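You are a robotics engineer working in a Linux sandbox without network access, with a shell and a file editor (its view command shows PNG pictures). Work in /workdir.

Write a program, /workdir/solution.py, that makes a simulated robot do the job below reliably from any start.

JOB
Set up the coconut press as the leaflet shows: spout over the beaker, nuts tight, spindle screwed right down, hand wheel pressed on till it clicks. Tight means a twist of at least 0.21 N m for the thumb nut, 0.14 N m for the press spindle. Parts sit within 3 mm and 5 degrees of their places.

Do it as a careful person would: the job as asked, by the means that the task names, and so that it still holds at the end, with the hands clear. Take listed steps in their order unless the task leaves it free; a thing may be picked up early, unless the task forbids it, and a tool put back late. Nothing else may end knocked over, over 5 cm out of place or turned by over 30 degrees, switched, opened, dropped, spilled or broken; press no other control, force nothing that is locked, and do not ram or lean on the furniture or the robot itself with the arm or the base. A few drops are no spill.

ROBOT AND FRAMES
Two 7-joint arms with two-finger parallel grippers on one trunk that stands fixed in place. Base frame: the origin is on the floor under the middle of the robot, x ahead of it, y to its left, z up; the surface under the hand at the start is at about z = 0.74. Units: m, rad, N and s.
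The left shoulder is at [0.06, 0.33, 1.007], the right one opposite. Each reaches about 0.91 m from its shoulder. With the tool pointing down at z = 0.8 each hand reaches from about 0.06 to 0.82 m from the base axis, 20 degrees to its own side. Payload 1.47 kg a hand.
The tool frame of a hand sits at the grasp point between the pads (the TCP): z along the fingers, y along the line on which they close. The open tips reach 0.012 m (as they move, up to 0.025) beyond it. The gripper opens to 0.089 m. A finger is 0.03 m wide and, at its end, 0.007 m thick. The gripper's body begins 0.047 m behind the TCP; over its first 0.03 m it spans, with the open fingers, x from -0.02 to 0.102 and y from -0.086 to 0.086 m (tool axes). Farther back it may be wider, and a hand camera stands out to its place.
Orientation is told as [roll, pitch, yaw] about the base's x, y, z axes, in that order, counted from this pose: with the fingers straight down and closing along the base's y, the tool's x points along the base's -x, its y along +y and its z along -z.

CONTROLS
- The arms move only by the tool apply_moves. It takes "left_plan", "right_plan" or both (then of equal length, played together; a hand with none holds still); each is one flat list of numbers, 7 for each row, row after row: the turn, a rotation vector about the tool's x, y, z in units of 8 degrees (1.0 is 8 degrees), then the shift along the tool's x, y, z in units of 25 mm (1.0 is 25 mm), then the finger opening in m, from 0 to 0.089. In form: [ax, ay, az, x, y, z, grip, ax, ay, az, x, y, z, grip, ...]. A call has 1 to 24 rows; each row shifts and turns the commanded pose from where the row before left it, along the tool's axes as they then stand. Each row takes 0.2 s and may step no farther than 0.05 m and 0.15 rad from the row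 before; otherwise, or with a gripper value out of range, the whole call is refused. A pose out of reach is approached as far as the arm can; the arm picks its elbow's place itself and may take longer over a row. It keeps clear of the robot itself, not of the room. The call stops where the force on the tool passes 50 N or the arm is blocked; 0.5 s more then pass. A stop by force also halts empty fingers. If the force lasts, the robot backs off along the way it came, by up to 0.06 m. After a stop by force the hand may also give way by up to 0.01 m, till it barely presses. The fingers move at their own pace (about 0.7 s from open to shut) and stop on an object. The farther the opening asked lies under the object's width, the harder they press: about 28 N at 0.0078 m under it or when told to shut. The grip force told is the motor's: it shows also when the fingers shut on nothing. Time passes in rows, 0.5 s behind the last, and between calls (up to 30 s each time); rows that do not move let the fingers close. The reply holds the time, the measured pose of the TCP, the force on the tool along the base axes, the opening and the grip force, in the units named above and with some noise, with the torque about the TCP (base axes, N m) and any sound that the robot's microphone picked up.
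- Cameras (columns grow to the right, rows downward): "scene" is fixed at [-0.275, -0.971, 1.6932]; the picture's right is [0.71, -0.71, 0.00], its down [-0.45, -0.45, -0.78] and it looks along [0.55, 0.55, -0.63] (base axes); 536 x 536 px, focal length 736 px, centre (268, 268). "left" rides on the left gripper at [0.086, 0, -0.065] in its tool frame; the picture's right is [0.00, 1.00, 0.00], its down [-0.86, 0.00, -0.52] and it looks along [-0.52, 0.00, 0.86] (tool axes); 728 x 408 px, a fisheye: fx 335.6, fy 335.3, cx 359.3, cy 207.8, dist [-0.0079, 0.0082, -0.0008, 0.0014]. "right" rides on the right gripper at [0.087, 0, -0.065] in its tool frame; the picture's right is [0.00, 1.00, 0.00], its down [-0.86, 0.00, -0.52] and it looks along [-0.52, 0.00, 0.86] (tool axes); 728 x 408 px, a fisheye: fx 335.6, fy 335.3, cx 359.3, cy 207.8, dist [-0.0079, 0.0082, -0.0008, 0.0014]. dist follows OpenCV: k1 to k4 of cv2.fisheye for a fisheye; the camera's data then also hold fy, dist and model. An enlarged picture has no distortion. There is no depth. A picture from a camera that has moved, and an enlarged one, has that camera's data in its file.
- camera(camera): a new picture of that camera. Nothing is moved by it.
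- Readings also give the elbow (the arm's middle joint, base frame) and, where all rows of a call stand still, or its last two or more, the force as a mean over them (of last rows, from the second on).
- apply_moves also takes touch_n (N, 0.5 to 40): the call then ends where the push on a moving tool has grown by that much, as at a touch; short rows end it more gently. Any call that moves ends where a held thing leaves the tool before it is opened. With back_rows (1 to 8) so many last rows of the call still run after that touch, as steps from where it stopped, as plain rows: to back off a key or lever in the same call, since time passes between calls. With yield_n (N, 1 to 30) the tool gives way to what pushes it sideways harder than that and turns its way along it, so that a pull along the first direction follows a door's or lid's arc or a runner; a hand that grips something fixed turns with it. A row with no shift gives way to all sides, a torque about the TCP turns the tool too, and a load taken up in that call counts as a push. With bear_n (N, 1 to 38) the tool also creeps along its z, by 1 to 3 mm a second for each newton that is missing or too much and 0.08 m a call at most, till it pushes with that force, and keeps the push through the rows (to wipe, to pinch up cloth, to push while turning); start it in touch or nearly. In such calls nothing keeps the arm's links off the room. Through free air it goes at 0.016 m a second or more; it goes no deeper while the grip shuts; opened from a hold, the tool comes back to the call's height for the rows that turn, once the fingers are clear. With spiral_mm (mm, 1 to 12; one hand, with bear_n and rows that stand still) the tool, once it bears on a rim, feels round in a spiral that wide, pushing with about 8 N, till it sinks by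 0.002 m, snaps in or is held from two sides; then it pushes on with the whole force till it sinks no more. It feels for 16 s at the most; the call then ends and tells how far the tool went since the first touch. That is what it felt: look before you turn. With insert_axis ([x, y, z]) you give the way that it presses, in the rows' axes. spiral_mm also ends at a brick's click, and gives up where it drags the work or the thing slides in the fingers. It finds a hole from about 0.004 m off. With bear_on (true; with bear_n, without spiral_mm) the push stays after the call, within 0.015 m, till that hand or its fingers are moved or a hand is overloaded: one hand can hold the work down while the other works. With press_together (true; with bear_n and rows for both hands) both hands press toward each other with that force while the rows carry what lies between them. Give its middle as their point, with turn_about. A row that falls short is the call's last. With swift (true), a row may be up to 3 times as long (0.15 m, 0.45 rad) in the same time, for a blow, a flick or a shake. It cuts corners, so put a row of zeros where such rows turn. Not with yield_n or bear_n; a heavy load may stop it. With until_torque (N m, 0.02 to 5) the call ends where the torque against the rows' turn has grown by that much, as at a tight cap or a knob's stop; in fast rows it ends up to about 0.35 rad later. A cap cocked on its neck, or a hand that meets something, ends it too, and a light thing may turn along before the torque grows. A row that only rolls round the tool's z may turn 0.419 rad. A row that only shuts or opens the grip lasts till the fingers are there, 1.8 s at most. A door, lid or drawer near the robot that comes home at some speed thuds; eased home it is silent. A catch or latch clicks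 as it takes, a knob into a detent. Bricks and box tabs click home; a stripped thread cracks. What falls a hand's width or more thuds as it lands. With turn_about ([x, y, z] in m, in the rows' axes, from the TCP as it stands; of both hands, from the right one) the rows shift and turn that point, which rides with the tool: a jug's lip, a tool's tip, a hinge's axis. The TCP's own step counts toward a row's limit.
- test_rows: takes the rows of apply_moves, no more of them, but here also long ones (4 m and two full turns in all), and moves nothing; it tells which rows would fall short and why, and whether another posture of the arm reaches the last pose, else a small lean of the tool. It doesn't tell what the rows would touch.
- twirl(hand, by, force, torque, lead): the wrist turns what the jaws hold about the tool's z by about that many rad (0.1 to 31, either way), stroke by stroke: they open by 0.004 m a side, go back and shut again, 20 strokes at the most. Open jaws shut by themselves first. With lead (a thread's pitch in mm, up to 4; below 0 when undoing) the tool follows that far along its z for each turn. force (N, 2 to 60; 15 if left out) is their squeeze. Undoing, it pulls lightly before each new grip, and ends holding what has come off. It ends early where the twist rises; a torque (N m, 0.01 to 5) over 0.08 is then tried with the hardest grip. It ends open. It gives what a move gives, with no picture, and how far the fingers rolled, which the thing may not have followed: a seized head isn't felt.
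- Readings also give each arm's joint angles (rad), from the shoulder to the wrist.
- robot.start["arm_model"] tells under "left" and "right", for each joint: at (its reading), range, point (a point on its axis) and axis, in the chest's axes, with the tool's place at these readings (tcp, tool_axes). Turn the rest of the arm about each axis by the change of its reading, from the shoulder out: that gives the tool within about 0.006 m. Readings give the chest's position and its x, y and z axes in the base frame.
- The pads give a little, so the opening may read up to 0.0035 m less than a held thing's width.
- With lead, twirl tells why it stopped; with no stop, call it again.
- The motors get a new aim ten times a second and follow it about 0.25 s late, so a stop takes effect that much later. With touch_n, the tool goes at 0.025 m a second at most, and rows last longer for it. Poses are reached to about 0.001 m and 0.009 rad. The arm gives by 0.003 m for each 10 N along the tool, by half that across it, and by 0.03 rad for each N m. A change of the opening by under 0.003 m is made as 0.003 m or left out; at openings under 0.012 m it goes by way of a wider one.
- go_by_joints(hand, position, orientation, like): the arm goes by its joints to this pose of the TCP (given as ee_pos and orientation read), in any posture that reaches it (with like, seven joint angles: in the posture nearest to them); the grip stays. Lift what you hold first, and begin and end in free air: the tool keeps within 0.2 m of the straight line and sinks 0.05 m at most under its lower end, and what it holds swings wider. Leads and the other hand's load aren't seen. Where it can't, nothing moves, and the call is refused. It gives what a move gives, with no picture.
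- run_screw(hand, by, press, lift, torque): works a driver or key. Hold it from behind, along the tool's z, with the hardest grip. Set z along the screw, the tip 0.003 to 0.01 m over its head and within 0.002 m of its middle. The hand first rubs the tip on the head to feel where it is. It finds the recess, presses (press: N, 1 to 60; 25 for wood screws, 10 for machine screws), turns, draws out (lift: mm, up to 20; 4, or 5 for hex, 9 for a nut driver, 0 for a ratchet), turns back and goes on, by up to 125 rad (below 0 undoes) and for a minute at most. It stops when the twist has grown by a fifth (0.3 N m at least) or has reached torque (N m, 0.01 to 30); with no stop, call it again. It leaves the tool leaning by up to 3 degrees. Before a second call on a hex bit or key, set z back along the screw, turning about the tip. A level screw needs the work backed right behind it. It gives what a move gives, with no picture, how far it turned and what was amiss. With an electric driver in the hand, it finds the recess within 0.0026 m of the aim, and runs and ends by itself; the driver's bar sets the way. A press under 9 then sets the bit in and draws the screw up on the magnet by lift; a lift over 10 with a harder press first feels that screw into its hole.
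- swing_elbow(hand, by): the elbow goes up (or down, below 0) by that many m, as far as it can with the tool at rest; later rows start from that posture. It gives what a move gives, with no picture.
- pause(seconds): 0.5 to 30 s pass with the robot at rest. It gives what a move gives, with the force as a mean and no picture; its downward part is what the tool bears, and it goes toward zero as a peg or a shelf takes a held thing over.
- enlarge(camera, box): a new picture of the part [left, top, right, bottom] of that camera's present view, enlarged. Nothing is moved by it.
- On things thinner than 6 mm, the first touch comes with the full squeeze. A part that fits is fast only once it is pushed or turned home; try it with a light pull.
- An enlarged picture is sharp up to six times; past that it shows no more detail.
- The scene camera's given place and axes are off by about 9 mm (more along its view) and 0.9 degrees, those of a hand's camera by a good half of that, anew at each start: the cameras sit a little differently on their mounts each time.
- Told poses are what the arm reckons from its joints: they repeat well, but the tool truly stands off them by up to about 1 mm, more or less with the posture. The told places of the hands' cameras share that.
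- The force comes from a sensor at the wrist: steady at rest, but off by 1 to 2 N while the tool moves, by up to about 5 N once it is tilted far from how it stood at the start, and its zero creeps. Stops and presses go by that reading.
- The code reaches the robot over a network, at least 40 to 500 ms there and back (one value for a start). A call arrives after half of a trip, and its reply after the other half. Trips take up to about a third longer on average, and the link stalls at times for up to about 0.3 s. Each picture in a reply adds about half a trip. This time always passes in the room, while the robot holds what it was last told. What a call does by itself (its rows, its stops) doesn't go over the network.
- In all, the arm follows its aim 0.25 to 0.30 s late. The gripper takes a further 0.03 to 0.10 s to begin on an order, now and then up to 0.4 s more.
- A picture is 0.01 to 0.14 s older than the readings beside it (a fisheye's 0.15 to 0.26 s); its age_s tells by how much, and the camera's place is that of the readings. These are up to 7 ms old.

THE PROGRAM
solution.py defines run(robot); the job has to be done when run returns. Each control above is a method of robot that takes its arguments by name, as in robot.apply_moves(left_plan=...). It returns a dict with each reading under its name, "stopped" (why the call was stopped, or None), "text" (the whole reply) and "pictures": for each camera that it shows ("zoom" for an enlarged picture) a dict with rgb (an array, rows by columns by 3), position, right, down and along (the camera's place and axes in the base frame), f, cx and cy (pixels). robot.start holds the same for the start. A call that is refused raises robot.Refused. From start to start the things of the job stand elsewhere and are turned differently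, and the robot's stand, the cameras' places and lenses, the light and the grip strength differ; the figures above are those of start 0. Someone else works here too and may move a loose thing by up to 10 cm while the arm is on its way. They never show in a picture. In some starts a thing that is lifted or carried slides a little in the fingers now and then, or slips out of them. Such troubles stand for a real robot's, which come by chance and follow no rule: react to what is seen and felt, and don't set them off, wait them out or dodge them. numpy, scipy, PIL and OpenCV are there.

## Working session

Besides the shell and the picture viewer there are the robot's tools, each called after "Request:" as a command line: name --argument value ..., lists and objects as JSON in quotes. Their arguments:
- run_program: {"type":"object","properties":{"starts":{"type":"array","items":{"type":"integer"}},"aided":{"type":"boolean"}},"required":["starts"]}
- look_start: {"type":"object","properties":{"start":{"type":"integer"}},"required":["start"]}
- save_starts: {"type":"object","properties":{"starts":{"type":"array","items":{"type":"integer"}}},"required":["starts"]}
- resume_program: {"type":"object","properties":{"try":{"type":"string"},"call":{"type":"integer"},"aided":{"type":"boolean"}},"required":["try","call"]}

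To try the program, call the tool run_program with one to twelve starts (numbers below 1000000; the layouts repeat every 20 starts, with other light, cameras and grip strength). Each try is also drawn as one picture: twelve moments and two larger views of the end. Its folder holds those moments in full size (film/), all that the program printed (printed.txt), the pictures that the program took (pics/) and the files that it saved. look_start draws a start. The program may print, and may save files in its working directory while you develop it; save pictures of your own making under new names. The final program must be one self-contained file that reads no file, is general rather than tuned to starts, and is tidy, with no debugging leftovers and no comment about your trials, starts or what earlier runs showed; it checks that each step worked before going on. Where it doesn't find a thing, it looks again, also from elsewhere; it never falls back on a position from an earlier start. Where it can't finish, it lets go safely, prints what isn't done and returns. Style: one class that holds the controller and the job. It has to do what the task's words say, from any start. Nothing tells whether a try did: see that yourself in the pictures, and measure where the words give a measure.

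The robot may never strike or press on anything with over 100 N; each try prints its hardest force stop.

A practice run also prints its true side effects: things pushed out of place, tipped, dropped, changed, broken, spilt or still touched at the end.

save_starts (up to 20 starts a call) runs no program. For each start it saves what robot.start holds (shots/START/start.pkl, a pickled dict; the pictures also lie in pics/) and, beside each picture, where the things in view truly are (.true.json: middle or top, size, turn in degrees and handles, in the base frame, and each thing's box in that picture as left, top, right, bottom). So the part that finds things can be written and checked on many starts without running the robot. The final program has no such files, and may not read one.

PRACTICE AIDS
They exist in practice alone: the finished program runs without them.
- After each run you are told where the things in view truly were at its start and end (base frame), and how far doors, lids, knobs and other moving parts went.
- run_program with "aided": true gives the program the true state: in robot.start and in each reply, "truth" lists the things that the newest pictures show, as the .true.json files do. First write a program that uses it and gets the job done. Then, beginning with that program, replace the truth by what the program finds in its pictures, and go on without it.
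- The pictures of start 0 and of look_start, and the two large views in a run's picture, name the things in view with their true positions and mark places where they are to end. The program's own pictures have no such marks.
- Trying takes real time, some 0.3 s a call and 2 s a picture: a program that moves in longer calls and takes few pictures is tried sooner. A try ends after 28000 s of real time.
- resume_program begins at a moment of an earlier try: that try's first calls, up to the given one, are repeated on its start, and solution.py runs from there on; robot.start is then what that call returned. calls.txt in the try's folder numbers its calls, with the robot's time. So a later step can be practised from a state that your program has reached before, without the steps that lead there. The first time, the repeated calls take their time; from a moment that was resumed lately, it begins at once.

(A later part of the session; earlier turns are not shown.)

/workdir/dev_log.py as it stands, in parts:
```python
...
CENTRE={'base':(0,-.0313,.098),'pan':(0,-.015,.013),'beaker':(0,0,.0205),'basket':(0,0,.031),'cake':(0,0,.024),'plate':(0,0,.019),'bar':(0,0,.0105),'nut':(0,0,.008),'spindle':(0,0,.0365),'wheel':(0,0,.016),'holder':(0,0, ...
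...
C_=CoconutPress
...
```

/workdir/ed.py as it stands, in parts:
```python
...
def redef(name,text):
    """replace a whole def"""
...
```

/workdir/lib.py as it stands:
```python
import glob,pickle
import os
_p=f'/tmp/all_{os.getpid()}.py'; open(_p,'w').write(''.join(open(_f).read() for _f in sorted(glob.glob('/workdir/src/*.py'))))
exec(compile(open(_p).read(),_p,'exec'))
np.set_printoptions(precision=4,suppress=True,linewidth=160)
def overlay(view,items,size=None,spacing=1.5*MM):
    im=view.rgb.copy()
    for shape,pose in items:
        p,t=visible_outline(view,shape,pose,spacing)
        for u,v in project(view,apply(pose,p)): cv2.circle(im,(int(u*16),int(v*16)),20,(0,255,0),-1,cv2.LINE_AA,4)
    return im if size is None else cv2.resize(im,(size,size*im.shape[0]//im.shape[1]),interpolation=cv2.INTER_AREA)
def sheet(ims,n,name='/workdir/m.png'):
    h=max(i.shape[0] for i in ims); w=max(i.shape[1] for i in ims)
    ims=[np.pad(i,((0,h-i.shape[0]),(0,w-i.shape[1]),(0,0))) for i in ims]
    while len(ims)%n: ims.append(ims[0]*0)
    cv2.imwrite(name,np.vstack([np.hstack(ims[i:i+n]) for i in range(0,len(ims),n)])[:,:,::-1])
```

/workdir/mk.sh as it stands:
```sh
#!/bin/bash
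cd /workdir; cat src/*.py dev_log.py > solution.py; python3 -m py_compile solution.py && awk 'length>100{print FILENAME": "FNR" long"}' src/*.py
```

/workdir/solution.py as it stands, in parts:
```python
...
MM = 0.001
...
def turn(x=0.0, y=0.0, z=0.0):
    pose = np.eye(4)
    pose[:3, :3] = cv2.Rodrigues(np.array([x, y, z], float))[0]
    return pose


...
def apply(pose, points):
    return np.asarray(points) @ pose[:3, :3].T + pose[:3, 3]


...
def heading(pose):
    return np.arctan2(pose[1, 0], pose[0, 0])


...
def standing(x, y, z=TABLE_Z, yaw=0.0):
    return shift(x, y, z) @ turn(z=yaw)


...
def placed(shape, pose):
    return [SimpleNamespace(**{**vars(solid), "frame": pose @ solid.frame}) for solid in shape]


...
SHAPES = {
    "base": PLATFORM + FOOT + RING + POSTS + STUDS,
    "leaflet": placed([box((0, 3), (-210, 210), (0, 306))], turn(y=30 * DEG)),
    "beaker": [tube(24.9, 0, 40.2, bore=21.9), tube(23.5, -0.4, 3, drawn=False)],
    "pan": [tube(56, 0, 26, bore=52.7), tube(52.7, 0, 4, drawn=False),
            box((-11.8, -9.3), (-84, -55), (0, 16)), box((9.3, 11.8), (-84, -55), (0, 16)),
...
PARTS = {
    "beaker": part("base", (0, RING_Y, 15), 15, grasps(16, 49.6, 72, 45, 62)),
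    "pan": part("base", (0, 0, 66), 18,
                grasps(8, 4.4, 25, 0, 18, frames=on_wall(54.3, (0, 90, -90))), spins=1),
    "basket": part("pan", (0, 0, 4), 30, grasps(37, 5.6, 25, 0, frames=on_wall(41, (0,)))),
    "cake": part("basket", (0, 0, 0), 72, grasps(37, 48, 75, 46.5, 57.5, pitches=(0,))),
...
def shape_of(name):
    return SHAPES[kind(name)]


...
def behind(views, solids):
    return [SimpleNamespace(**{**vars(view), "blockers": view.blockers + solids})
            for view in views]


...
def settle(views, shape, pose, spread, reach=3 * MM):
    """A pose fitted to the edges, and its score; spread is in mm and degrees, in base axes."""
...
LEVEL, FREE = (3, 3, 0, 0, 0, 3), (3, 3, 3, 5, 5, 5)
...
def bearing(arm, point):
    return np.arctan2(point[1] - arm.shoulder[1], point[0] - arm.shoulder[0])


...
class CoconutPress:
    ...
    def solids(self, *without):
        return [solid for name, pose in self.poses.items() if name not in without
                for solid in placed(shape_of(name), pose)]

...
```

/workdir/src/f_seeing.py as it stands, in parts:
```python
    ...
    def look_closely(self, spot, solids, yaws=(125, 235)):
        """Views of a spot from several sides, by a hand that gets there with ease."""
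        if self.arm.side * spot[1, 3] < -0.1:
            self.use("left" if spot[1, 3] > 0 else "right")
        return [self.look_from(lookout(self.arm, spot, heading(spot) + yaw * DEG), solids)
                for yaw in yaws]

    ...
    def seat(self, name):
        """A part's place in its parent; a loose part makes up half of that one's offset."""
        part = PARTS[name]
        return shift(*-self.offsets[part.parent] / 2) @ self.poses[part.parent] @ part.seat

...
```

```bash
cd /workdir && for r in 050_start255 050_start252; do echo == $r; grep -v '^  #' runs/$r/log.txt | cut -c1-230 | sed 's/true \[/T[/' ; done; cat st.sh raw.sh rl.py
```

```text
== 050_start255
#4 t11/6 > take_stock (0.5, 1.15)
calib score 0.652
#47 < calibrate_camera right [-0.9 -3.   1.7] [-1.8 -4.9  1.6] err [ 1.1 -0.1  0. ] lean 0.0/0 yaw -0.8 T[0.507, 0.014, 0.838] (2.5s)
calib score 0.63
#67 < calibrate_camera left [-2.2 -2.  10.4] [ 0.5 -4.5 -2.7] err [0.8 0.1 0. ] lean 0.0/0 yaw -0.5 T[0.507, 0.014, 0.838] (2.6s)
weak pan 0.4
#67 t109/82 > place pan
#67 < plan pan left grasp 0 cost 0.94 take 0 give 0  (0.6s)
#72 < measure pan 0.65 err [ 0.2 -0.2  0. ] lean 0.0/0 yaw -0.1 T[0.585, 0.255, 0.753] (0.5s)
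#75 < measure pan 0.62 err [-0.   0.2  0. ] lean 0.0/0 yaw 0.2 T[0.585, 0.255, 0.753] (0.4s)
#82 < measure_hold pan 0.61 slid [-0.3 -1.4  1.4] [ 0.2 -0.  -0.3] err [0.6 0.7 0.3] lean 0.2/0 yaw -0.3 T[0.524, 0.009, 0.849] (0.4s)
#82 < measure base 0.66 err [ 1.5 -0.2  0. ] lean 0.0/0 yaw -0.4 T[0.507, 0.014, 0.838] (0.3s)
#85 < measure_hold pan 0.62 slid [-0.4 -1.1  1. ] [ 0.3 -0.  -0.1] err [-0.3  0.7  0.4] lean 0.3/0 yaw -0.5 T[0.525, 0.009, 0.837] (0.4s)
#85 < measure base 0.69 err [ 1.  -0.2  0. ] lean 0.0/0 yaw -0.3 T[0.507, 0.014, 0.838] (0.3s)
#87 < sink -0.2 (0.0s)
#91 < is_seated pan True off [0.8 0.1 0. ] ['0.63 z66.0 l0.0', '0.64 z66.1 l0.2'] err [-0.2  0.5  0. ] lean 0.0/0 yaw -0.5 T[0.525, 0.01, 0.819] (0.5s)
#91 t162/126 > place basket
#91 < plan basket left grasp 0 cost 0.50 take -30 give 30  (1.3s)
#96 < measure basket 0.78 err [-0.2  0.2  0. ] lean 0.0/0 T[0.636, 0.393, 0.771] (0.1s)
#99 < measure basket 0.66 err [-0.3  0.3  0. ] lean 0.0/0 T[0.636, 0.393, 0.771] (0.1s)
#106 < measure_hold basket 0.73 slid [-0.1 -1.1 -0.1] [ 0.1  0.1 -0.3] err [0.3 0.3 0.3] lean 0.4/0 T[0.54, 0.007, 0.883] (0.2s)
#106 < measure pan 0.56 err [0.2 0.2 0. ] lean 0.0/0 yaw -0.6 T[0.525, 0.01, 0.819] (0.2s)
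#109 < measure_hold basket 0.74 slid [-0.1 -0.9  0.1] [ 0.3  0.1 -0.3] err [-0.3  0.4  0.5] lean 0.4/0 T[0.54, 0.006, 0.871] (0.2s)
#109 < measure pan 0.56 err [-0.1  0.2  0. ] lean 0.0/0 yaw -0.6 T[0.525, 0.01, 0.819] (0.2s)
#111 < sink 0.4 (0.0s)
#115 < is_seated basket True off [-0.3 -0.8  0. ] ['0.75 z70.0 l0.0', '0.77 z70.1 l0.2'] err [-0.2  0.   0. ] lean 0.0/0 T[0.539, 0.006, 0.841] (0.2s)
#115 t203/161 > place cake
#115 < plan cake left grasp 0 cost 1.07 take 0 give 45  (0.6s)
#120 < measure cake 0.73 err [0.2 0.1 0. ] lean 0.0/0 T[0.411, 0.324, 0.768] (0.1s)
#123 < measure cake 0.58 err [0.4 0.2 0. ] lean 0.0/0 T[0.411, 0.324, 0.768] (0.1s)
#130 < measure_hold cake 0.60 slid [-0.3  0.1  1.2] [-0. -0.  0.] err [0.5 0.1 0.7] lean 0.0/0 T[0.538, 0.006, 0.917] (0.2s)
#130 < measure basket 0.72 err [-0.1 -0.2  0. ] lean 0.0/0 T[0.539, 0.006, 0.841] (0.1s)
#133 < measure_hold cake 0.58 slid [-0.4  0.2  1.3] [-0.1 -0.1  0. ] err [-0.  -0.3  0.1] lean 0.1/0 T[0.539, 0.007, 0.906] (0.2s)
#133 < measure basket 0.68 err [ 0.1 -0.2  0. ] lean 0.0/0 T[0.539, 0.006, 0.841] (0.1s)
#140 < is_seated cake True off [ 0.2 -0.3  0. ] ['0.76 z70.0 l0.0', '0.77 z70.9 l0.5'] err [ 0.2 -0.1  0. ] lean 0.0/0 T[0.539, 0.006, 0.834] (0.2s)
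#140 t243/196 > place plate
#140 < plan plate left grasp 0 cost 0.67 take -60 give 45  (1.4s)
#145 < measure plate 0.86 err [-0.1  0.1  0. ] lean 0.0/0 T[0.418, -0.177, 0.759] (0.1s)
#148 < measure plate 0.79 err [-0.3  0.2  0. ] lean 0.0/0 T[0.418, -0.177, 0.759] (0.1s)
#155 < measure_hold plate 0.73 slid [-0.6  0.1  0.5] [-0.1 -0.  -0. ] err [-0.3 -0.3  0.5] lean 0.4/0 T[0.54, 0.007, 0.913] (0.2s)
#155 < measure basket 0.68 err [0.5 0.3 0. ] lean 0.0/0 T[0.539, 0.006, 0.841] (0.1s)
#158 < measure_hold plate 0.74 slid [-0.6  0.5  0.5] [-0. -0. -0.] err [-0.3  0.3  0.2] lean 0.3/0 T[0.539, 0.006, 0.901] (0.2s)
#158 < measure basket 0.63 err [-0.2  0.2  0. ] lean 0.0/0 T[0.539, 0.006, 0.841] (0.1s)
#160 < sink -1.0 (0.0s)
#164 < is_seated plate True off [0.5 0.3 0. ] ['0.86 z118.0 l0.0', '0.87 z118.1 l0.1'] err [ 0.2 -0.2  0. ] lean 0.0/0 T[0.539, 0.007, 0.877] (0.3s)
#164 t280/227 > free_hand 
== 050_start252
#4 t12/6 > take_stock (0.5, 1.15)
calib score 0.64
#47 < calibrate_camera right [ 2.3 -0.1  4.1] [-3.4  2.6 -4.8] err [0.1 0.4 0. ] lean 0.0/0 yaw 0.1 T[0.457, 0.026, 0.838] (2.6s)
calib score 0.614
#67 < calibrate_camera left [ 0.6 -2.4  7.2] [ -4.3   5.5 -10.7] err [0.1 0.2 0. ] lean 0.0/0 yaw -0.1 T[0.457, 0.026, 0.838] (2.5s)
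weak pan 0.36
weak beaker 0.42
weak holder 0.44
#67 t124/90 > place pan
#67 < plan pan left grasp 0 cost 0.82 take 0 give 0  (0.6s)
#72 < measure pan 0.60 err [ 0.  -0.5  0. ] lean 0.0/0 yaw 0.3 T[0.558, 0.294, 0.753] (0.5s)
#75 < measure pan 0.62 err [-0.  -0.5  0. ] lean 0.0/0 yaw 0.3 T[0.558, 0.294, 0.753] (0.5s)
#82 < measure_hold pan 0.56 slid [-0.2 -1.2  6.6] [ 0.2 -0.  -0.1] err [ 0.3 -0.2 -0.1] lean 0.2/1 yaw -0.2 T[0.459, 0.044, 0.842] (0.4s)
#82 < measure base 0.62 err [1.  0.7 0. ] lean 0.0/0 yaw 0.0 T[0.457, 0.026, 0.838] (0.2s)
#85 < measure_hold pan 0.57 slid [ 0.1 -0.9  6.5] [ 0.3 -0.1 -0.1] err [ 0.1 -0.5  0.3] lean 0.3/1 yaw -0.2 T[0.461, 0.043, 0.836] (0.4s)
#85 < measure base 0.64 err [1.3 0.3 0. ] lean 0.0/0 yaw -0.0 T[0.457, 0.026, 0.838] (0.2s)
#87 < sink -0.3 (0.0s)
#91 < is_seated pan True off [0.2 0.4 0. ] ['0.61 z66.0 l0.0', '0.61 z66.0 l0.2'] err [ 0.3 -0.3  0. ] lean 0.0/0 yaw -0.2 T[0.461, 0.043, 0.819] (0.5s)
#91 t183/137 > place basket
#91 < plan basket left grasp 1 cost 0.55 take -120 give 165  (1.4s)
#96 < measure basket 0.78 err [-0.3  0.1  0. ] lean 0.0/0 T[0.561, 0.47, 0.771] (0.1s)
#99 < measure basket 0.70 err [-0.5  0.1  0. ] lean 0.0/0 T[0.561, 0.47, 0.771] (0.1s)
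#106 < measure_hold basket 0.69 slid [-0.7  0.8  0.1] [-0.3  0.  -0.5] err [ 0.3 -0.   0.5] lean 0.2/0 T[0.463, 0.057, 0.883] (0.2s)
#106 < measure pan 0.54 err [ 0.3 -0.   0. ] lean 0.0/0 yaw -0.0 T[0.461, 0.043, 0.819] (0.2s)
#109 < measure_hold basket 0.71 slid [-0.7  1.3  0.5] [-0.5  0.1 -0.7] err [-0.7 -0.2  0.3] lean 0.4/0 T[0.464, 0.057, 0.87] (0.2s)
#109 < measure pan 0.46 err [ 0.  -0.3  0. ] lean 0.0/0 yaw 0.1 T[0.461, 0.043, 0.819] (0.2s)
#111 < sink 0.1 (0.0s)
#115 < is_seated basket True off [0.2 0.2 0. ] ['0.76 z70.0 l0.0', '0.75 z69.9 l0.2'] err [-0.3  0.5  0. ] lean 0.0/0 T[0.464, 0.057, 0.841] (0.3s)
#115 t228/177 > place cake
#115 < plan cake left grasp 0 cost 1.10 take 15 give -45  (0.6s)
#120 < measure cake 0.68 err [0.4 1.  0. ] lean 0.0/0 T[0.376, 0.42, 0.768] (0.1s)
#123 < measure cake 0.52 err [0.3 0.9 0. ] lean 0.0/0 T[0.376, 0.42, 0.768] (0.1s)
#131 < measure_hold cake 0.57 slid [0.1 0.1 0.6] [-0. -0.  0.] err [ 0.6 -0.4  0.4] lean 0.1/0 T[0.463, 0.057, 0.917] (0.2s)
#131 < measure basket 0.68 err [ 0. -0.  0.] lean 0.0/0 T[0.464, 0.057, 0.841] (0.1s)
#134 < measure_hold cake 0.58 slid [0.1 0.1 1.1] [-0.1 -0.1  0. ] err [-0.5 -0.6  0.1] lean 0.1/0 T[0.464, 0.057, 0.906] (0.2s)
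#134 < measure basket 0.72 err [ 0.  -0.1  0. ] lean 0.0/0 T[0.464, 0.057, 0.841] (0.1s)
#141 < is_seated cake True off [-0.  -0.2  0. ] ['0.77 z70.0 l0.0', '0.77 z70.8 l0.8'] err [-0.1 -0.5  0. ] lean 0.0/0 T[0.464, 0.057, 0.834] (0.2s)
#141 t277/218 > place plate
#141 < plan plate left grasp 0 cost 0.68 take -60 give -45  (1.2s)
#146 < measure plate 0.87 err [0.1 0.3 0. ] lean 0.0/0 T[0.352, -0.176, 0.759] (0.1s)
#149 < measure plate 0.72 err [-0.   0.2  0. ] lean 0.0/0 T[0.352, -0.176, 0.759] (0.1s)
#156 < measure_hold plate 0.71 slid [0.6 0.3 0.1] [-0.  0.  0.] err [-0.5  0.5  0.2] lean 0.2/0 T[0.464, 0.056, 0.913] (0.2s)
#156 < measure basket 0.65 err [-0.2 -0.   0. ] lean 0.0/0 T[0.464, 0.057, 0.841] (0.1s)
#159 < measure_hold plate 0.73 slid [0.7 0.  0.3] [-0.1  0.1 -0.1] err [0.4 0.4 0.3] lean 0.2/0 T[0.464, 0.057, 0.901] (0.2s)
#159 < measure basket 0.63 err [-0. -0.  0.] lean 0.0/0 T[0.464, 0.057, 0.841] (0.1s)
#161 < sink -1.1 (0.0s)
#165 < is_seated plate True off [ 0.5 -0.6  0. ] ['0.89 z118.0 l0.0', '0.89 z118.3 l0.2'] err [0.3 0.2 0. ] lean 0.0/0 T[0.464, 0.056, 0.877] (0.2s)
#165 t319/253 > free_hand 
#!/bin/bash
# st.sh run from-pattern [to-pattern]
for d in runs/$1*; do echo "== $d"; grep -v '^  ' $d/log.txt | sed 's/ true \[[^]]*\]//; s/ lean 0.0\/0//; s/ ([0-9.]*s)$//' | awk -v a="${2:-.}" -v b="${3:-@@@}" '$0~a{f=1} f&&$0~b{exit} f' | cut -c1-170; done
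#!/bin/bash
# raw.sh run from to
awk -v a=$2 -v b=$3 '{n=$1; sub("#","",n); if(n+0>=a && n+0<=b) print}' runs/$1/log.txt | grep -v " enlarge " | sed 's/stopped in row \([0-9]*\) ([a-z]* hand): the force on the tool changed by as much as was asked[^}]*/touch \1/; s/ J \[[^]]*\]//; s/ apply / /' | cut -c1-${4:-230}
from lib import *
import json,time
from PIL import Image
class Run:
    def __init__(s,name):
        s.dir=glob.glob(f'/workdir/runs/{name}')[0]; s.snap=pickle.load(open(s.dir+'/snap.pkl','rb'))
        fs=sorted([f for f in glob.glob(s.dir+'/pics/*.png') if '/000_' not in f],key=lambda f:int(f.split('/')[-1].split('_')[0]))
        assert len(fs)==len(s.snap),(len(fs),len(s.snap))
        s.file=dict(zip(sorted(s.snap),fs))
    def get(s,n):
        n=max(k for k in s.snap if k<=n); d=SimpleNamespace(**s.snap[n]); f=s.file[n]
        p=json.load(open(f[:-4]+'.json')); p['rgb']=np.array(Image.open(f).convert('RGB'))
        d.view=make_view(p,camera_pose(p)@d.corr[d.hand],placed(fingers(d.gap),d.tool)); d.file=f; d.n=n
        d.solids=lambda *w:[x for k,q in d.poses.items() if k not in w for x in placed(shape_of(k),q)]
        return d
CENTRE={'base':(0,-.0313,.098),'pan':(0,-.015,.013),'beaker':(0,0,.0205),'basket':(0,0,.031),'cake':(0,0,.024),'plate':(0,0,.019),'bar':(0,0,.0105),'nut':(0,0,.008),'spindle':(0,0,.0365),'wheel':(0,0,.016),'holder':(0,0,.015)}
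def truth_of(d,name,pose):
    T=[t for t in d.truth if t['name'].split()[-1]==kind(name)]
    c=apply(pose,CENTRE[kind(name)]); return min(T,key=lambda t:np.linalg.norm(c-t['centre'])) if T else None
def terr(d,name,pose):
    t=truth_of(d,name,pose)
    if t is None: return np.full(5,np.nan)
    return np.round(np.r_[(apply(pose,CENTRE[kind(name)])-t['centre'])*1000,wrap(heading(pose)-t['yaw']*DEG)/DEG,lean(pose)/DEG],1)
```

```bash
cd /workdir && cat lib.py; ls runs | awk -F_ '{print $1}' | uniq -c | tail -30; for d in runs/0[2-5]*; do if [ -f $d/snap.pkl ] && grep -q "measure base.*err" $d/log.txt 2>/dev/null; then echo -n "$(basename $d) "; fi; done
```

```text
import glob,pickle
import os
_p=f'/tmp/all_{os.getpid()}.py'; open(_p,'w').write(''.join(open(_f).read() for _f in sorted(glob.glob('/workdir/src/*.py'))))
exec(compile(open(_p).read(),_p,'exec'))
np.set_printoptions(precision=4,suppress=True,linewidth=160)
def overlay(view,items,size=None,spacing=1.5*MM):
    im=view.rgb.copy()
    for shape,pose in items:
        p,t=visible_outline(view,shape,pose,spacing)
        for u,v in project(view,apply(pose,p)): cv2.circle(im,(int(u*16),int(v*16)),20,(0,255,0),-1,cv2.LINE_AA,4)
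    return im if size is None else cv2.resize(im,(size,size*im.shape[0]//im.shape[1]),interpolation=cv2.INTER_AREA)
def sheet(ims,n,name='/workdir/m.png'):
    h=max(i.shape[0] for i in ims); w=max(i.shape[1] for i in ims)
    ims=[np.pad(i,((0,h-i.shape[0]),(0,w-i.shape[1]),(0,0))) for i in ims]
    while len(ims)%n: ims.append(ims[0]*0)
    cv2.imwrite(name,np.vstack([np.hstack(ims[i:i+n]) for i in range(0,len(ims),n)])[:,:,::-1])
      1 018
      1 019
      1 020
      1 021
      1 022
      1 023
     11 024
      3 025
      4 026
      4 027
      9 028
     11 029
      1 030
     11 031
     10 032
     10 033
      8 034
      6 035
     11 036
      4 037
      3 038
     10 039
     12 040
     12 041
      4 045
      4 046
      3 047
     11 048
     11 049
      2 050
025_start28 025_start3 025_start9 026_start17 026_start28 026_start3 026_start9 027_start17 027_start28 027_start3 027_start9 028_start0 028_start11 028_start16 028_start17 028_start2 028_start3 028_start5 028_start9 029_start10 029_start12 029_start13 029_start14 029_start15 029_start18 029_start19 029_start4 029_start7 029_start8 031_start12 031_start14 031_start18 031_start22 031_start23 031_start25 031_start29 031_start34 031_start4 031_start6 031_start8 032_start40 032_start42 032_start43 032_start45 032_start46 032_start47 032_start49 032_start50 032_start51 032_start53 033_start100 033_start101 033_start102 033_start107 033_start109 033_start110 033_start111 033_start113 033_start115 033_start119 036_start123 036_start124 036_start125 036_start126 036_start128 036_start129 036_start132 036_start134 036_start136 036_start137 036_start157 038_start109 038_start18 038_start2 047_start16 047_start3 047_start5 050_start252 050_start255 
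```

```bash
cd /workdir && cat src/d_arm.py src/e_motion.py src/g_plan.py
```

```text
# -------------------------------------------------------------------------------- the arms

HANDS = {"left": 1, "right": -1}
OPEN = 0.089
TRAVEL_Z, REST_Z = 1.04, 1.07
OTHER_ARM = 0.29
ELBOW_UP = np.array([0, 0, 0, 1.6, 0, 1.3, 0])
POSE_SCATTER = np.diag([0.35 * MM] * 3 + [0.003] * 3) ** 2


def tool_pose(state, hand):
    pose = shift(*state[f"{hand}_ee_pos"])
    pose[:3, :3] = Rotation.from_euler("xyz", state[f"{hand}_orientation"]).as_matrix()
    return pose @ turn(y=np.pi)


def describe_arm(start, hand):
    model, picture, aim = start["arm_model"][hand], start["pictures"][hand], tool_pose(start, hand)
    chest, tool = np.array(start["chest position"]), shift(*model["tcp"])
    tool[:3, :3] = np.transpose(model["tool_axes"])
    return SimpleNamespace(
        side=HANDS[hand], chest=chest, shoulder=chest + model["point"][0], tool=tool,
        points=np.array(model["point"]), axes=np.array(model["axis"]),
        joints=np.array(model["at"]), limits=np.array(model["range"]),
        lens=make_view(picture, None), mount=inverse(aim) @ camera_pose(picture),
        correction=np.eye(4), aim=aim, doubt=POSE_SCATTER, grip=OPEN)


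def forward(arm, joints):
    """The tool pose and each joint's point and axis."""
    pose, points, axes = shift(*arm.chest), [], []
    for point, axis, angle in zip(arm.points, arm.axes, joints - arm.joints):
        points.append(apply(pose, point))
        axes.append(pose[:3, :3] @ axis)
        link = turn(*axis * angle)
        link[:3, 3] = point - link[:3, :3] @ point
        pose = pose @ link
    return pose @ arm.tool, np.array(points), np.array(axes)


def bearing(arm, point):
    return np.arctan2(point[1] - arm.shoulder[1], point[0] - arm.shoulder[0])


def split_pose(arm, pose):
    """A tool pose as position, tilt from plumb and roll against the arm's own direction."""
    axis = np.cross([0, 0, -1], pose[:3, 2])
    tilt = axis * lean(pose) / (np.linalg.norm(axis) + 1e-12)
    roll = wrap(heading(turn(*-tilt) @ pose) - bearing(arm, pose[:3, 3]))
    return np.array([*pose[:3, 3], *tilt[:2], roll])


def join_pose(arm, x, y, z, tilt_x, tilt_y, roll):
    upright = pointing_down(0, 0, 0, roll + bearing(arm, (x, y)))
    return shift(x, y, z) @ turn(tilt_x, tilt_y) @ upright


def rest_pose(arm):
    return join_pose(arm, 0.36, 0.52 * arm.side, REST_Z, 0, 0, 0)


def solve_arm(arm, pose):
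    """Elbow-up joint angles and joint points for a tool pose; None where it is out of reach."""
    joints = ELBOW_UP.copy()
    joints[0] = -arm.side * bearing(arm, pose[:3, 3])
    joints[6] = arm.side * split_pose(arm, pose)[5]
    for _ in range(25):
        tool, points, axes = forward(arm, joints)
        error = np.r_[pose[:3, 3] - tool[:3, 3], rotation_vector(pose @ inverse(tool))]
        if np.linalg.norm(error) < 0.5 * MM:
            return joints, points
        jacobian = np.c_[np.cross(axes, tool[:3, 3] - points), axes].T * [1, 1, 0, 1, 1, 1, 1]
        step = jacobian.T @ np.linalg.solve(jacobian @ jacobian.T + 1e-5 * np.eye(6), error)
        joints = joints + step / max(1, np.abs(step).max() / 0.5)
    return None


def joint_room(arm, joints):
    """How far a posture is from the joints' ends, a straight elbow and a straight wrist."""
    ends = np.minimum(joints - arm.limits[:, 0], arm.limits[:, 1] - joints)
    return min(ends[:6].min() - 0.1, ends[6] - 0.25, joints[3] - 0.7, joints[5] - 0.4)


def within_reach(arm, pose, spare=0.0):
    """The pose, drawn toward the shoulder as far as is needed to reach it with ease."""
    wrist = apply(pose, [0, 0, -0.247]) - arm.shoulder
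    away = np.linalg.norm(wrist[:2])
    excess = max(0, away + spare - 0.076 - np.sqrt(0.636 ** 2 - wrist[2] ** 2))
    return shift(*-wrist[:2] / away * excess) @ pose


def backed_off(arm, pose):
    return within_reach(arm, pose @ shift(z=-0.075))


def lifted(pose):
    """The tool pose in which a part has just come off the table."""
    return raised(pose, 5 * MM) @ shift(z=-0.03)


def column(arm, pose, top=TRAVEL_Z):
    """Poses from a pose up to a height, as plumb as the arm's reach allows."""
    heights = np.linspace(pose[2, 3], top, int(np.ceil(max(0, top - pose[2, 3]) / 0.045)) + 1)
    return [pose, *[within_reach(arm, at_height(pose, z)) for z in heights[1:]]]


def lookout(arm, place, yaw, aside=0.02):
    """A pose high up and clear of the trunk, from which the camera sees a place from one side."""
    above = pointing_down(max(place[0, 3], 0.29), place[1, 3], TRAVEL_Z, yaw)
    return within_reach(arm, above @ shift(x=aside), 0.02)


def straight_path(arm, start, end, step):
    """Poses from start to end, one a row, rolling the way that the wrist's range allows."""
    a, b = split_pose(arm, start), split_pose(arm, end)
    swing = np.linalg.norm((b - a)[3:5]) + abs(
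        b[5] - a[5] + wrap(bearing(arm, b) - bearing(arm, a)))
    count = int(np.ceil(max(1, np.linalg.norm((b - a)[:3]) / step, swing / 0.13)))
    while True:
        path = [join_pose(arm, *values) for values in np.linspace(a, b, count + 1)]
        if all(np.linalg.norm(rotation_vector(inverse(p) @ q)) < 0.14
               for p, q in zip(path, path[1:])):
            return path[1:]
        count += 1


def path_through(arm, corners, step):
    return [pose for start, end in zip(corners, corners[1:])
            for pose in straight_path(arm, start, end, step)]


def strain(arm, tool, gap, solids, load=()):
    """How awkward a tool pose is; infinite where it is out of reach or hits something."""
    solved = arm.side * tool[1, 3] > -0.3 and solve_arm(arm, tool)
    if not solved:
        return np.inf
    joints, points = solved
    room = joint_room(arm, joints)
    if room < -0.07 or np.linalg.norm(points[5, :2] - arm.shoulder[:2] * [1, -1]) < OTHER_ARM:
        return np.inf
    pads, body = placed(fingers(gap)[:4], tool), placed(fingers(gap)[4:] + GRIPPER, tool)
    close = clearance(pads + placed(load, tool), solids, 0.012)
    if close < MM or lowest(pads) < TABLE_Z + MM or lowest(body) < TABLE_Z + 0.01:
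        return np.inf
    wide = clearance(body + rod(points[3], points[5], 55), solids)
    if wide < 4 * MM:
        return np.inf
    return (np.exp(-room / 0.15) + 5 * (room < 0) + np.exp(-close / (4 * MM))
            + 3 * np.exp(-wide / 0.01) + 0.02 * joints[6] ** 2 + max(0, -arm.side * tool[1, 3]))


# --------------------------------------------------------------------------------- the job

# For each survey: the x of its line, and the score asked of a find, in multiples of chance.
SURVEYS = ((0.5, 1.15), (0.4, 1.0), (0.58, 0.9), (0.46, 0.7))
WIDE_SURVEY = (0.78, 0.56, 0.34, 0.12)
TOUCH = 4
SEATED = 2.5 * MM
LEEWAY = {"cake": 2 * MM, "nut": 5 * MM, "spindle": 5 * MM}  # A thread centres its part itself.
SEARCH = [0j, *[radius * MM * np.exp(2j * np.pi * index / count)
                for radius, count in ((1.1, 6), (2.2, 10)) for index in range(count)]]
RELAY_COST = 2.5
MOST_LEAN = 65
ATTEMPTS, MOVES = 6, 5


class Trouble(Exception):
    """A step went wrong and is worth another try."""


class DeadEnd(Exception):
    """The job can't go on."""


class CoconutPress:
    """The controller and the job. One hand works at a time while the other waits at its side."""

    def __init__(self, robot):
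        self.robot = robot
        self.state = robot.start
        self.arms = {hand: describe_arm(robot.start, hand) for hand in HANDS}
        self.hand = "left"
        self.load = None
        self.poses = {}
        self.offsets = {part.parent: np.zeros(2) for part in PARTS.values()}
        self.unsure = {"spindle"}
        self.fitted = []
        self.shunned = []
        self.table = None
        self.heard = ""

    # ------------------------------------------------------------------------- moving

    @property
    def arm(self):
        return self.arms[self.hand]

    @property
    def tool(self):
        return tool_pose(self.state, self.hand)

    def reading(self, what):
        return np.array(self.state[f"{self.hand}_{what}"])

    def solids(self, *without):
        return [solid for name, pose in self.poses.items() if name not in without
                for solid in placed(shape_of(name), pose)]

    def is_on_table(self, x, y):
        return cv2.pointPolygonTest(self.table, (x, y), False) > 0

    def carried(self, tool):
        return placed(shape_of(self.load.name), tool @ self.load.hold) if self.load else []

    def is_gripping(self):
        return self.reading("finger_force") > 0.55 and self.reading("finger_gap") > 1.5 * MM

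    def is_holding(self):
        return (self.load and self.is_gripping()
                and abs(self.reading("finger_gap") - self.load.grasp.width) < 3.5 * MM)

    def has_reached(self, pose, within=0.01):
        return np.linalg.norm((self.tool - pose)[:3, 3]) < within

    def track_aim(self, aim=None):
        """Keeps a Kalman estimate of the commanded pose, from which the next rows count."""
        arm, tool = self.arm, self.tool
        if aim is None or not self.has_reached(aim, 5 * MM):
            arm.aim, arm.doubt = tool, 4 * POSE_SCATTER
            return
        carry = np.eye(6)
        carry[:3, 3:] = np.cross((aim - arm.aim)[:3, 3], np.eye(3))
        doubt = carry @ arm.doubt @ carry.T + 0.02 * POSE_SCATTER
        gain = doubt @ inverse(doubt + POSE_SCATTER)
        step = gain @ np.r_[(tool - aim)[:3, 3], rotation_vector(tool @ inverse(aim))]
        arm.aim = shift(*aim[:3, 3]) @ nudge(step) @ shift(*-aim[:3, 3]) @ aim
        arm.doubt = doubt - gain @ doubt

    def follow(self, path, **options):
        """Moves through the poses of a path; tells whether it got to the end unstopped."""
        alarms = 0
        while path:
            poses, plan = path[:24], []
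            for before, after in zip([self.arm.aim, *poses], poses):
                step = inverse(before) @ after
                plan += [*rotation_vector(step) / (8 * DEG), *step[:3, 3] / 0.025, self.arm.grip]
            options[f"{self.hand}_plan"] = np.round(plan, 6).tolist()
            self.state = self.robot.apply_moves(**options)
            self.heard += self.state.get("heard") or ""
            stopped = self.state["stopped"]
            self.track_aim(None if stopped else poses[-1])
            if not stopped:
                path = path[24:] if self.has_reached(poses[-1]) else []
            elif "left the tool" in stopped and self.is_holding() and alarms < 4:
                alarms += 1
                path = path[np.argmin([np.linalg.norm(pose - self.tool) for pose in poses]):]
            else:
                return False
        return True

    def move(self, *waypoints, step=0.03, **options):
        path = path_through(self.arm, [self.arm.aim, *waypoints], step)
        return self.follow(path + path[-1:], **options)

    def go(self, *waypoints, step=0.03, within=0.01):
        """A move through free air, which has to arrive."""
        if not self.move(*waypoints, step=step):
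            raise Trouble(self.state["stopped"])
        if waypoints and not self.has_reached(waypoints[-1], within):
            raise Trouble("the arm fell short of its aim")

    def detour(self, goal):
        """A tool pose by way of which the load passes around things rather than over them."""
        load, peaks = edge_points(self.carried(np.eye(4))), edge_points(self.solids(), 0.012)
        start, end = (apply(tool, load.mean(0))[:2] for tool in (self.arm.aim, goal))
        width = np.linalg.norm(apply(goal, load)[:, :2] - end, axis=1).max() + 0.022
        offsets = [radius * np.array([np.cos(angle), np.sin(angle)])
                   for radius in (0.11, 0.18, 0.26) for angle in np.arange(0, 360, 15) * DEG]
        for offset in sorted([np.zeros(2), *offsets],
                             key=lambda by: ruggedness(peaks, (start, end + by, end), width)):
            via = shift(*offset) @ goal
            if not offset.any() or (self.is_on_table(*end + offset) and np.isfinite(
                    strain(self.arm, raised(via, 0.03), self.arm.grip, []))):
                return via

    def travel(self, goal):
        """Goes up, across and down, clear of everything; a load is kept as low as may be."""
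        def clear_height(pose):
            for z in max(level, pose[2, 3]) + np.arange(0, 0.35, 0.01):
                tool = within_reach(arm, at_height(pose, z))
                moving = placed(hand, tool) + self.carried(tool)
                if z > REST_Z or min(lowest(moving) - TABLE_Z, clearance(moving, solids)) > 0.02:
                    break
            return z

        arm, solids, hand = self.arm, self.solids(), fingers(self.arm.grip) + GRIPPER
        level = (min if self.load else max)(arm.aim[2, 3], goal[2, 3])
        corners = [arm.aim, self.detour(goal), goal] if self.load else [arm.aim, goal]
        way = path_through(arm, [at_height(pose, level) for pose in corners], 0.025)
        way = [arm.aim, *way[:-1], goal]
        least = ndimage.maximum_filter1d([clear_height(pose) for pose in way], 3)
        heights = np.minimum(np.maximum.accumulate(least), np.maximum.accumulate(least[::-1])[::-1])
        self.go(*column(arm, arm.aim, heights[0])[1:])
        self.go(*[within_reach(arm, at_height(pose, z)) for pose, z in zip(way, heights)][1:])
        self.go(*column(arm, goal, heights[-1])[-2::-1])

        self.arm.grip = opening
        self.follow([self.arm.aim])

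    def use(self, hand):
        if hand != self.hand:
            self.rest()
            self.hand = hand

    def rest(self):
        self.go(*column(self.arm, self.arm.aim, REST_Z), within=np.inf)
        self.go(rest_pose(self.arm), within=np.inf)
        self.straighten()

    def straighten(self):
        """Brings the arm to its own side, elbow up and wrist in mid range, if it finds a way."""
        for lift in (0, 0.02, 0.04, 0.06):
            rest = raised(rest_pose(self.arm), lift)
            angles = Rotation.from_matrix((rest @ turn(y=np.pi))[:3, :3]).as_euler("xyz")
            with contextlib.suppress(self.robot.Refused):
                self.state = self.robot.go_by_joints(
                    hand=self.hand, position=rest[:3, 3].tolist(), orientation=angles.tolist(),
                    like=solve_arm(self.arm, rest)[0].tolist())
                break
        self.track_aim()

    # ----------------------------------------------------------------------- planning

    def in_press(self, name, pose):
        return np.linalg.norm((pose - self.seat(name))[:3, 3]) < 0.025

    def best_spin(self, name, pose, hand, grasp):
        """The least strain with which a hand can hold a part at a pose, and the spin for it."""
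        arm, part, seated = self.arms[hand], PARTS[name], self.in_press(name, pose)
        solids = self.solids(name, "basket" if name == "cake" and seated else None)
        gap = grasp.release if seated else grasp.opening
        load, best = placed(shape_of(name)[:3], inverse(grasp.pose)), (np.inf, None)
        for spin in part.spins + ([] if seated else TIPPED.get(name, [])):
            tool = pose @ spin @ grasp.pose
            if tilt_of(tool) < 180 - MOST_LEAN:
                continue
            empty = [tool, tool @ shift(z=-0.035), *column(arm, backed_off(arm, tool))]
            laden = column(arm, raised(tool, part.free) if seated else lifted(tool))
            failures = sum(np.linalg.norm(tool - other) < 0.5 for other in self.shunned)
            worst = 3 * failures + 45 * lean(spin)
            for stops, held in ((empty, []), (laden[::2], load)):
                for stop in stops:
                    if worst < best[0]:
                        worst = max(worst, strain(arm, stop, gap, solids, held))
            if worst < best[0]:
                best = worst, spin
        return best

    def best_move(self, name, source, goal, known, more_grasps=()):
        """The easiest way for one hand to bring a part from one pose to another, if any."""
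        def end(pose, hand, grasp):
            key = pose.tobytes(), hand, id(grasp)
            if key not in known:
                known[key] = self.best_spin(name, pose, hand, grasp)
            return known[key]

        best = SimpleNamespace(cost=np.inf)
        for grasp, hand in itertools.product([*PARTS[name].grasps, *more_grasps], HANDS):
            cost = grasp.cost + 0.1 * (hand != self.hand)
            for pose in (goal, source) if self.in_press(name, goal) else (source, goal):
                cost += end(pose, hand, grasp)[0] if cost < best.cost else 0
            if cost < best.cost:
                best = SimpleNamespace(cost=cost, hand=hand, grasp=grasp, goal=goal,
                                       take=end(source, hand, grasp)[1],
                                       give=end(goal, hand, grasp)[1])
        return best

    def free_places(self, name, near, tilt=0):
        """Poses in which a part could rest on a bare part of the table, the handiest first."""
        shape, solids = shape_of(name), self.solids(name)
        tilt = LYING if name == "spindle" else tilt
        spots = np.array([(x, y, TABLE_Z + 5 * MM) for x, y in GRID[:, ::3, ::3].reshape(2, -1).T
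                          if self.is_on_table(x, y)])
        merits = (np.minimum(distance_to(solids, spots), 0.11) - 0.2 * np.abs(spots[:, 0] - 0.47)
                  - 0.1 * np.linalg.norm(spots[:, :2] - near[:2, 3], axis=1))
        for _ in range(10):
            spot = spots[merits.argmax()]
            merits[np.linalg.norm(spots - spot, axis=1) < 0.06] = -np.inf
            for place in ways_to_rest(kind(name), standing(*spot[:2]), tilt, 45):
                if clearance(placed(shape, place), solids) > 0.01:
                    yield place

    def plan_righting(self, name):
        """A move that puts a fallen part down upright, or nearer to it, or with more room."""
        source, known, ways = self.poses[name], {}, FALLEN_GRASPS.get(kind(name), [])
        resting = RESTING_TILTS[kind(name)]
        tilts = 0, 55 if name in ("bar", "plate") else 30, *resting[1:]
        for tilt, hover in itertools.product(tilts, (0, 4 * MM)):
            if tilt < tilt_of(source) + (20 if tilt in resting else -20):
                moves = (self.best_move(name, source, raised(place, hover), known, ways)
                         for place in self.free_places(name, source, tilt))
                moves = list(itertools.islice((move for move in moves if move.cost < np.inf), 3))
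                if moves:
                    return min(moves, key=lambda move: move.cost)
        raise Trouble(f"the {name} has fallen so that no hand can right it")

    def plan(self, name):
        """The next move of a part: to its seat, or to a place from which that is much easier."""
        source, seat, known = self.poses[name], self.seat(name), {}
        if name != "spindle" and tilt_of(source) > 25:
            return self.plan_righting(name)
        best = self.best_move(name, source, seat, known)
        least = best.cost - RELAY_COST
        for index, place in enumerate(self.free_places(name, source) if least > 1 else []):
            if index >= 16 and np.isfinite(least):
                break
            onward = self.best_move(name, place, seat, known)
            if onward.cost < least:
                move = self.best_move(name, source, place, known)
                if move.cost + onward.cost < least:
                    best, least = move, move.cost + onward.cost
        if np.isinf(least):
            raise Trouble(f"the {name} lies where no hand can take it")
        return best
```

```bash
cd /workdir && cat > es.py <<'E'
import re,glob,numpy as np,collections
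np.set_printoptions(precision=2,suppress=True,linewidth=200,sign=' ')
S=collections.defaultdict(list)
for d in sorted(glob.glob('runs/03[2368]*')+glob.glob('runs/047*')+glob.glob('runs/05*')):
    try: L=open(d+'/log.txt').read().split('\n')
    except: continue
    cur=None; hand=None; k=0
    for l in L:
        if l.startswith('  '): continue
        m=re.search(r'> place (.*)',l)
        if m: cur=m.group(1).split()[-1]
        m=re.search(r'< plan .*(left|right) grasp',l)
        if m: hand=m.group(1)
        m=re.search(r'< (calibrate_camera|measure|measure_hold|is_seated) ([a-z]+)( nut)? .*err \[([^\]]*)\]',l)
        if m:
            e=np.array(m.group(4).split(),float)
            if np.abs(e).max()<4: S[(m.group(1),m.group(2),cur,hand)].append(e)
for k,v in sorted(S.items(),key=lambda kv:str(kv[0])):
    if k[1] in('left','right','base','pan','basket','plate') and len(v)>3:
        v=np.array(v); print(k,len(v),'mean',v.mean(0),'sd',v.std(0),'max',np.linalg.norm(v[:,:2],axis=1).max().round(1))
E
python3 es.py
```

```text
('calibrate_camera', 'left', None, None) 39 mean [ 0.01  0.12  0.  ] sd [ 0.4   0.51  0.  ] max 1.3
('calibrate_camera', 'right', None, None) 39 mean [-0. -0.  0.] sd [ 0.73  0.6   0.  ] max 1.8
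('is_seated', 'basket', 'basket', 'left') 32 mean [-0.02  0.08  0.  ] sd [ 0.58  0.58  0.  ] max 1.6
('is_seated', 'pan', 'pan', 'left') 29 mean [-0.02  0.16  0.  ] sd [ 0.52  0.67  0.  ] max 1.6
('is_seated', 'plate', 'plate', 'left') 18 mean [-0.11  0.01  0.  ] sd [ 0.49  0.63  0.  ] max 1.6
('is_seated', 'plate', 'plate', 'right') 13 mean [ 0.08 -0.03  0.  ] sd [ 0.66  0.95  0.  ] max 2.3
('measure', 'base', 'bar', 'right') 68 mean [-0.1  -0.06  0.  ] sd [ 0.79  0.59  0.  ] max 1.9
('measure', 'base', 'beaker', 'left') 38 mean [-0.03  0.42  0.  ] sd [ 0.62  0.98  0.  ] max 3.4
('measure', 'base', 'beaker', 'right') 24 mean [ 0.15 -0.15  0.  ] sd [ 0.8   1.06  0.  ] max 2.8
('measure', 'base', 'nut', 'left') 14 mean [ 0.24 -0.04  0.  ] sd [ 0.76  0.88  0.  ] max 1.9
('measure', 'base', 'nut', 'right') 92 mean [ 0.08  0.1   0.  ] sd [ 0.96  0.76  0.  ] max 3.4
('measure', 'base', 'pan', 'left') 58 mean [ 0.16  0.12  0.  ] sd [ 0.61  0.86  0.  ] max 2.5
('measure', 'base', 'pan', 'right') 6 mean [ 0.3 -1.   0. ] sd [ 0.38  1.11  0.  ] max 2.2
('measure', 'basket', 'basket', 'left') 66 mean [-0.08  0.11  0.  ] sd [ 0.62  0.67  0.  ] max 1.8
('measure', 'basket', 'cake', 'left') 64 mean [ 0.1   0.11  0.  ] sd [ 0.48  0.54  0.  ] max 1.8
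('measure', 'basket', 'plate', 'left') 36 mean [ 0.17  0.15  0.  ] sd [ 0.39  0.69  0.  ] max 1.9
('measure', 'basket', 'plate', 'right') 26 mean [ 0.04 -0.1   0.  ] sd [ 0.49  0.89  0.  ] max 2.5
('measure', 'pan', 'basket', 'left') 64 mean [-0.02  0.07  0.  ] sd [ 0.5   0.62  0.  ] max 2.0
('measure', 'pan', 'pan', 'left') 70 mean [-0.14  0.07  0.  ] sd [ 0.48  0.54  0.  ] max 1.7
('measure', 'pan', 'pan', 'right') 9 mean [-0.04  0.02  0.09] sd [ 0.49  0.34  0.17] max 0.9
('measure', 'plate', 'plate', 'left') 39 mean [ 0.04  0.18 -0.03] sd [ 0.43  0.72  0.41] max 1.9
('measure', 'plate', 'plate', 'right') 30 mean [-0.12 -0.03  0.05] sd [ 0.52  0.51  0.17] max 1.4
('measure_hold', 'basket', 'basket', 'left') 64 mean [-0.09  0.04 -0.06] sd [ 0.53  0.5   0.48] max 1.5
('measure_hold', 'pan', 'pan', 'left') 58 mean [-0.01  0.   -0.22] sd [ 0.67  0.74  0.51] max 2.2
('measure_hold', 'pan', 'pan', 'right') 6 mean [-0.32 -0.9  -0.22] sd [ 0.47  0.7   0.3 ] max 2.0
('measure_hold', 'plate', 'plate', 'left') 36 mean [-0.08  0.06  0.07] sd [ 0.54  0.67  0.4 ] max 1.6
('measure_hold', 'plate', 'plate', 'right') 26 mean [ 0.03 -0.   -0.07] sd [ 0.59  0.84  0.43] max 2.3
```

```bash
cd /workdir && cat > es2.py <<'E'
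import re,glob,numpy as np,collections
np.set_printoptions(precision=2,suppress=True,linewidth=200,sign=' ')
R=collections.defaultdict(list)
for d in sorted(glob.glob('runs/03[12368]*')+glob.glob('runs/047*')+glob.glob('runs/05*')):
    try: L=open(d+'/log.txt').read().split('\n')
    except: continue
    cur=None; hand=None; S=collections.defaultdict(list); H={}; O={}
    for l in L:
        if l.startswith('  '): continue
        m=re.search(r'> place (.*)',l)
        if m: cur=m.group(1).split()[-1]
        m=re.search(r'< plan .*(left|right) grasp',l)
        if m: H[cur]=hand=m.group(1)
        m=re.search(r'< (calibrate_camera|measure|measure_hold|is_seated) ([a-z]+)( nut)? .*err \[([^\]]*)\]',l)
        if m:
            e=np.array(m.group(4).split(),float)[:2]
            if np.abs(e).max()<4: S[(m.group(1),m.group(2),cur)].append(e)
        m=re.search(r'< is_seated (\w+) True off \[([^\]]*)\]',l)
        if m: O[m.group(1)]=np.array(m.group(2).split(),float)[:2]
    try:
        p=S['is_seated','pan','pan'][-1]; b=S['measure','base','pan']; c=S['calibrate_camera',H['pan'],None][-1]
        p2=np.mean([p]+S['measure','pan','basket'],0)
    except (IndexError,KeyError): continue
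    R['last'].append(p-b[-1]); R['two'].append(p-np.mean(b[-2:],0)); R['cal'].append(p-c); R['avg'].append(p-(c+b[-1])/2); R['cal,p2'].append(p2-c)
    for k in O: R['off '+k].append(O[k])
for k,v in R.items():
    v=np.array(v); print(k,len(v),v.mean(0),v.std(0),np.sort(np.linalg.norm(v,axis=1))[-5:])
E
python3 es2.py
```

```text
last 43 [-0.12 -0.06] [ 0.63  0.67] [ 1.39  1.43  1.46  1.52  1.63]
two 43 [-0.13 -0.05] [ 0.64  0.68] [ 1.44  1.47  1.53  1.61  1.72]
cal 43 [ 0.01 -0.05] [ 0.54  0.64] [ 1.21  1.25  1.25  1.27  1.82]
avg 43 [-0.05 -0.06] [ 0.49  0.55] [ 1.12  1.15  1.17  1.23  1.27]
cal,p2 43 [ 0.03 -0.02] [ 0.48  0.52] [ 0.97  0.99  1.    1.11  1.67]
off beaker 41 [ 0.   -0.08] [ 0.58  0.56] [ 1.5   1.5   1.52  1.65  1.96]
off pan 43 [ 0.21 -0.07] [ 0.4   0.37] [ 0.85  0.85  0.89  0.89  1.3 ]
off basket 42 [ 0.46 -0.14] [ 0.46  0.43] [ 1.13  1.17  1.2   1.39  1.46]
off cake 42 [ 0.38 -0.2 ] [ 0.78  0.67] [ 1.8   2.02  2.06  2.06  2.41]
off plate 41 [ 0.12 -0.  ] [ 0.46  0.44] [ 0.92  0.92  1.02  1.04  1.57]
off bar 38 [ 0.2  -0.03] [ 0.43  0.37] [ 0.98  1.03  1.04  1.2   1.21]
off spindle 33 [ 0.3   0.13] [ 0.83  0.89] [ 1.78  1.81  1.84  2.28  2.47]
off wheel 32 [-0.41  0.1 ] [ 0.51  0.49] [ 1.    1.    1.14  1.17  1.43]
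```

```bash
cd /workdir && cat ed.py && python3 - <<'E'
from ed import *
redef('note_offset','''    def note_offset(self, name):
        """Notes how far off the press's axis a part sits, so that errors don't add up above it."""
        base = self.poses["base"]
        spot = standing(*base[:3, 3], bearing(self.arm, base[:3, 3]))
        views = self.look_closely(spot, placed(SHAPES["base"], base), (90, -90))
        part, axis = (settle(behind(views, self.solids(thing)), shape_of(thing), self.poses[thing],
                             LEVEL, 2 * MM)[0] for thing in (name, "base"))
        self.offsets[name] = np.clip((part - axis)[:2, 3], -1.5 * MM, 1.5 * MM)
''')
E
cat > dev_off.py <<'E'


def note_offset(j,name,_f=C_.note_offset):
    old=(j.poses[name]-j.seat(name))[:2,3]+j.offsets[PARTS[name].parent]/2
    _f(j,name); base=j.poses['base']
    spot=standing(*base[:3,3],bearing(j.arm,base[:3,3])); R=[]
    for yaws in ((-135,45),(135,-45)) if name!='pan' else ((-45,135),):
        views=j.look_closely(spot,placed(SHAPES['base'],base),yaws)
        (a,s),(b,t)=(settle(behind(views,j.solids(t)),shape_of(t),j.poses[t],LEVEL,2*MM) for t in (name,'base'))
        R.append(f'{np.round((a-b)[:2,3]*1000,2).tolist()} {s:.2f} {t:.2f}')
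    T={t['name'].split()[-1]:t for t in TRUTH['now']}
    o=lambda k: np.array(T[k]['centre'])[:2]-apply(turn(z=heading(j.poses[k])),CENTRE[k])[:2]
    print('OFF',name,j.hand,'old',np.round(old*1000,2).tolist(),'new',np.round(j.offsets[name]*1000,2).tolist(),'other',*R,'true',np.round((o(name)-o('base'))*1000,2).tolist())
C_.note_offset=note_offset
def run(robot,_run=run):
    fit=C_.fit
    def f(j,n):
        if n in('pan','basket','cake','plate'): fit(j,n)
        if n=='plate': j.note_offset(n)
    C_.fit=f
    _run(robot)
E
./mk.sh && cat dev_off.py >> solution.py && python3 -m py_compile solution.py && grep -n "def note_offset" -A10 src/f_seeing.py
```

```text
import glob
def sub(a,b,count=1):
    hits=[f for f in sorted(glob.glob('/workdir/src/*.py')) if a in open(f).read()]
    n=sum(open(f).read().count(a) for f in hits)
    assert n==count,(n,a)
    for f in hits:
        s=open(f).read(); open(f,'w').write(s.replace(a,b))
def redef(name,text):
    """replace a whole def"""
    import re
    for f in sorted(glob.glob('/workdir/src/*.py')):
        L=open(f).read().split('\n')
        for i,l in enumerate(L):
            m=re.match(r'( *)def '+name+r'\(',l)
            if m:
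                j=i+1
                while j<len(L) and (not L[j].strip() or len(L[j])-len(L[j].lstrip())>len(m[1])): j+=1
                k=j
                while not L[j-1].strip(): j-=1
                if text is None: L[i:k]=[]
                else: L[i:j]=text.strip('\n').split('\n')
                open(f,'w').write('\n'.join(L)); return
    raise KeyError(name)
164:    def note_offset(self, name):
165-        """Notes how far off the press's axis a part sits, so that errors don't add up above it."""
166-        base = self.poses["base"]
167-        spot = standing(*base[:3, 3], bearing(self.arm, base[:3, 3]))
168-        views = self.look_closely(spot, placed(SHAPES["base"], base), (90, -90))
169-        part, axis = (settle(behind(views, self.solids(thing)), shape_of(thing), self.poses[thing],
170-                             LEVEL, 2 * MM)[0] for thing in (name, "base"))
171-        self.offsets[name] = np.clip((part - axis)[:2, 3], -1.5 * MM, 1.5 * MM)
172-
173-    def sight_seat(self, name, span):
174-        """Measures the held part and its parent in one view, and returns the seat's pose.
```

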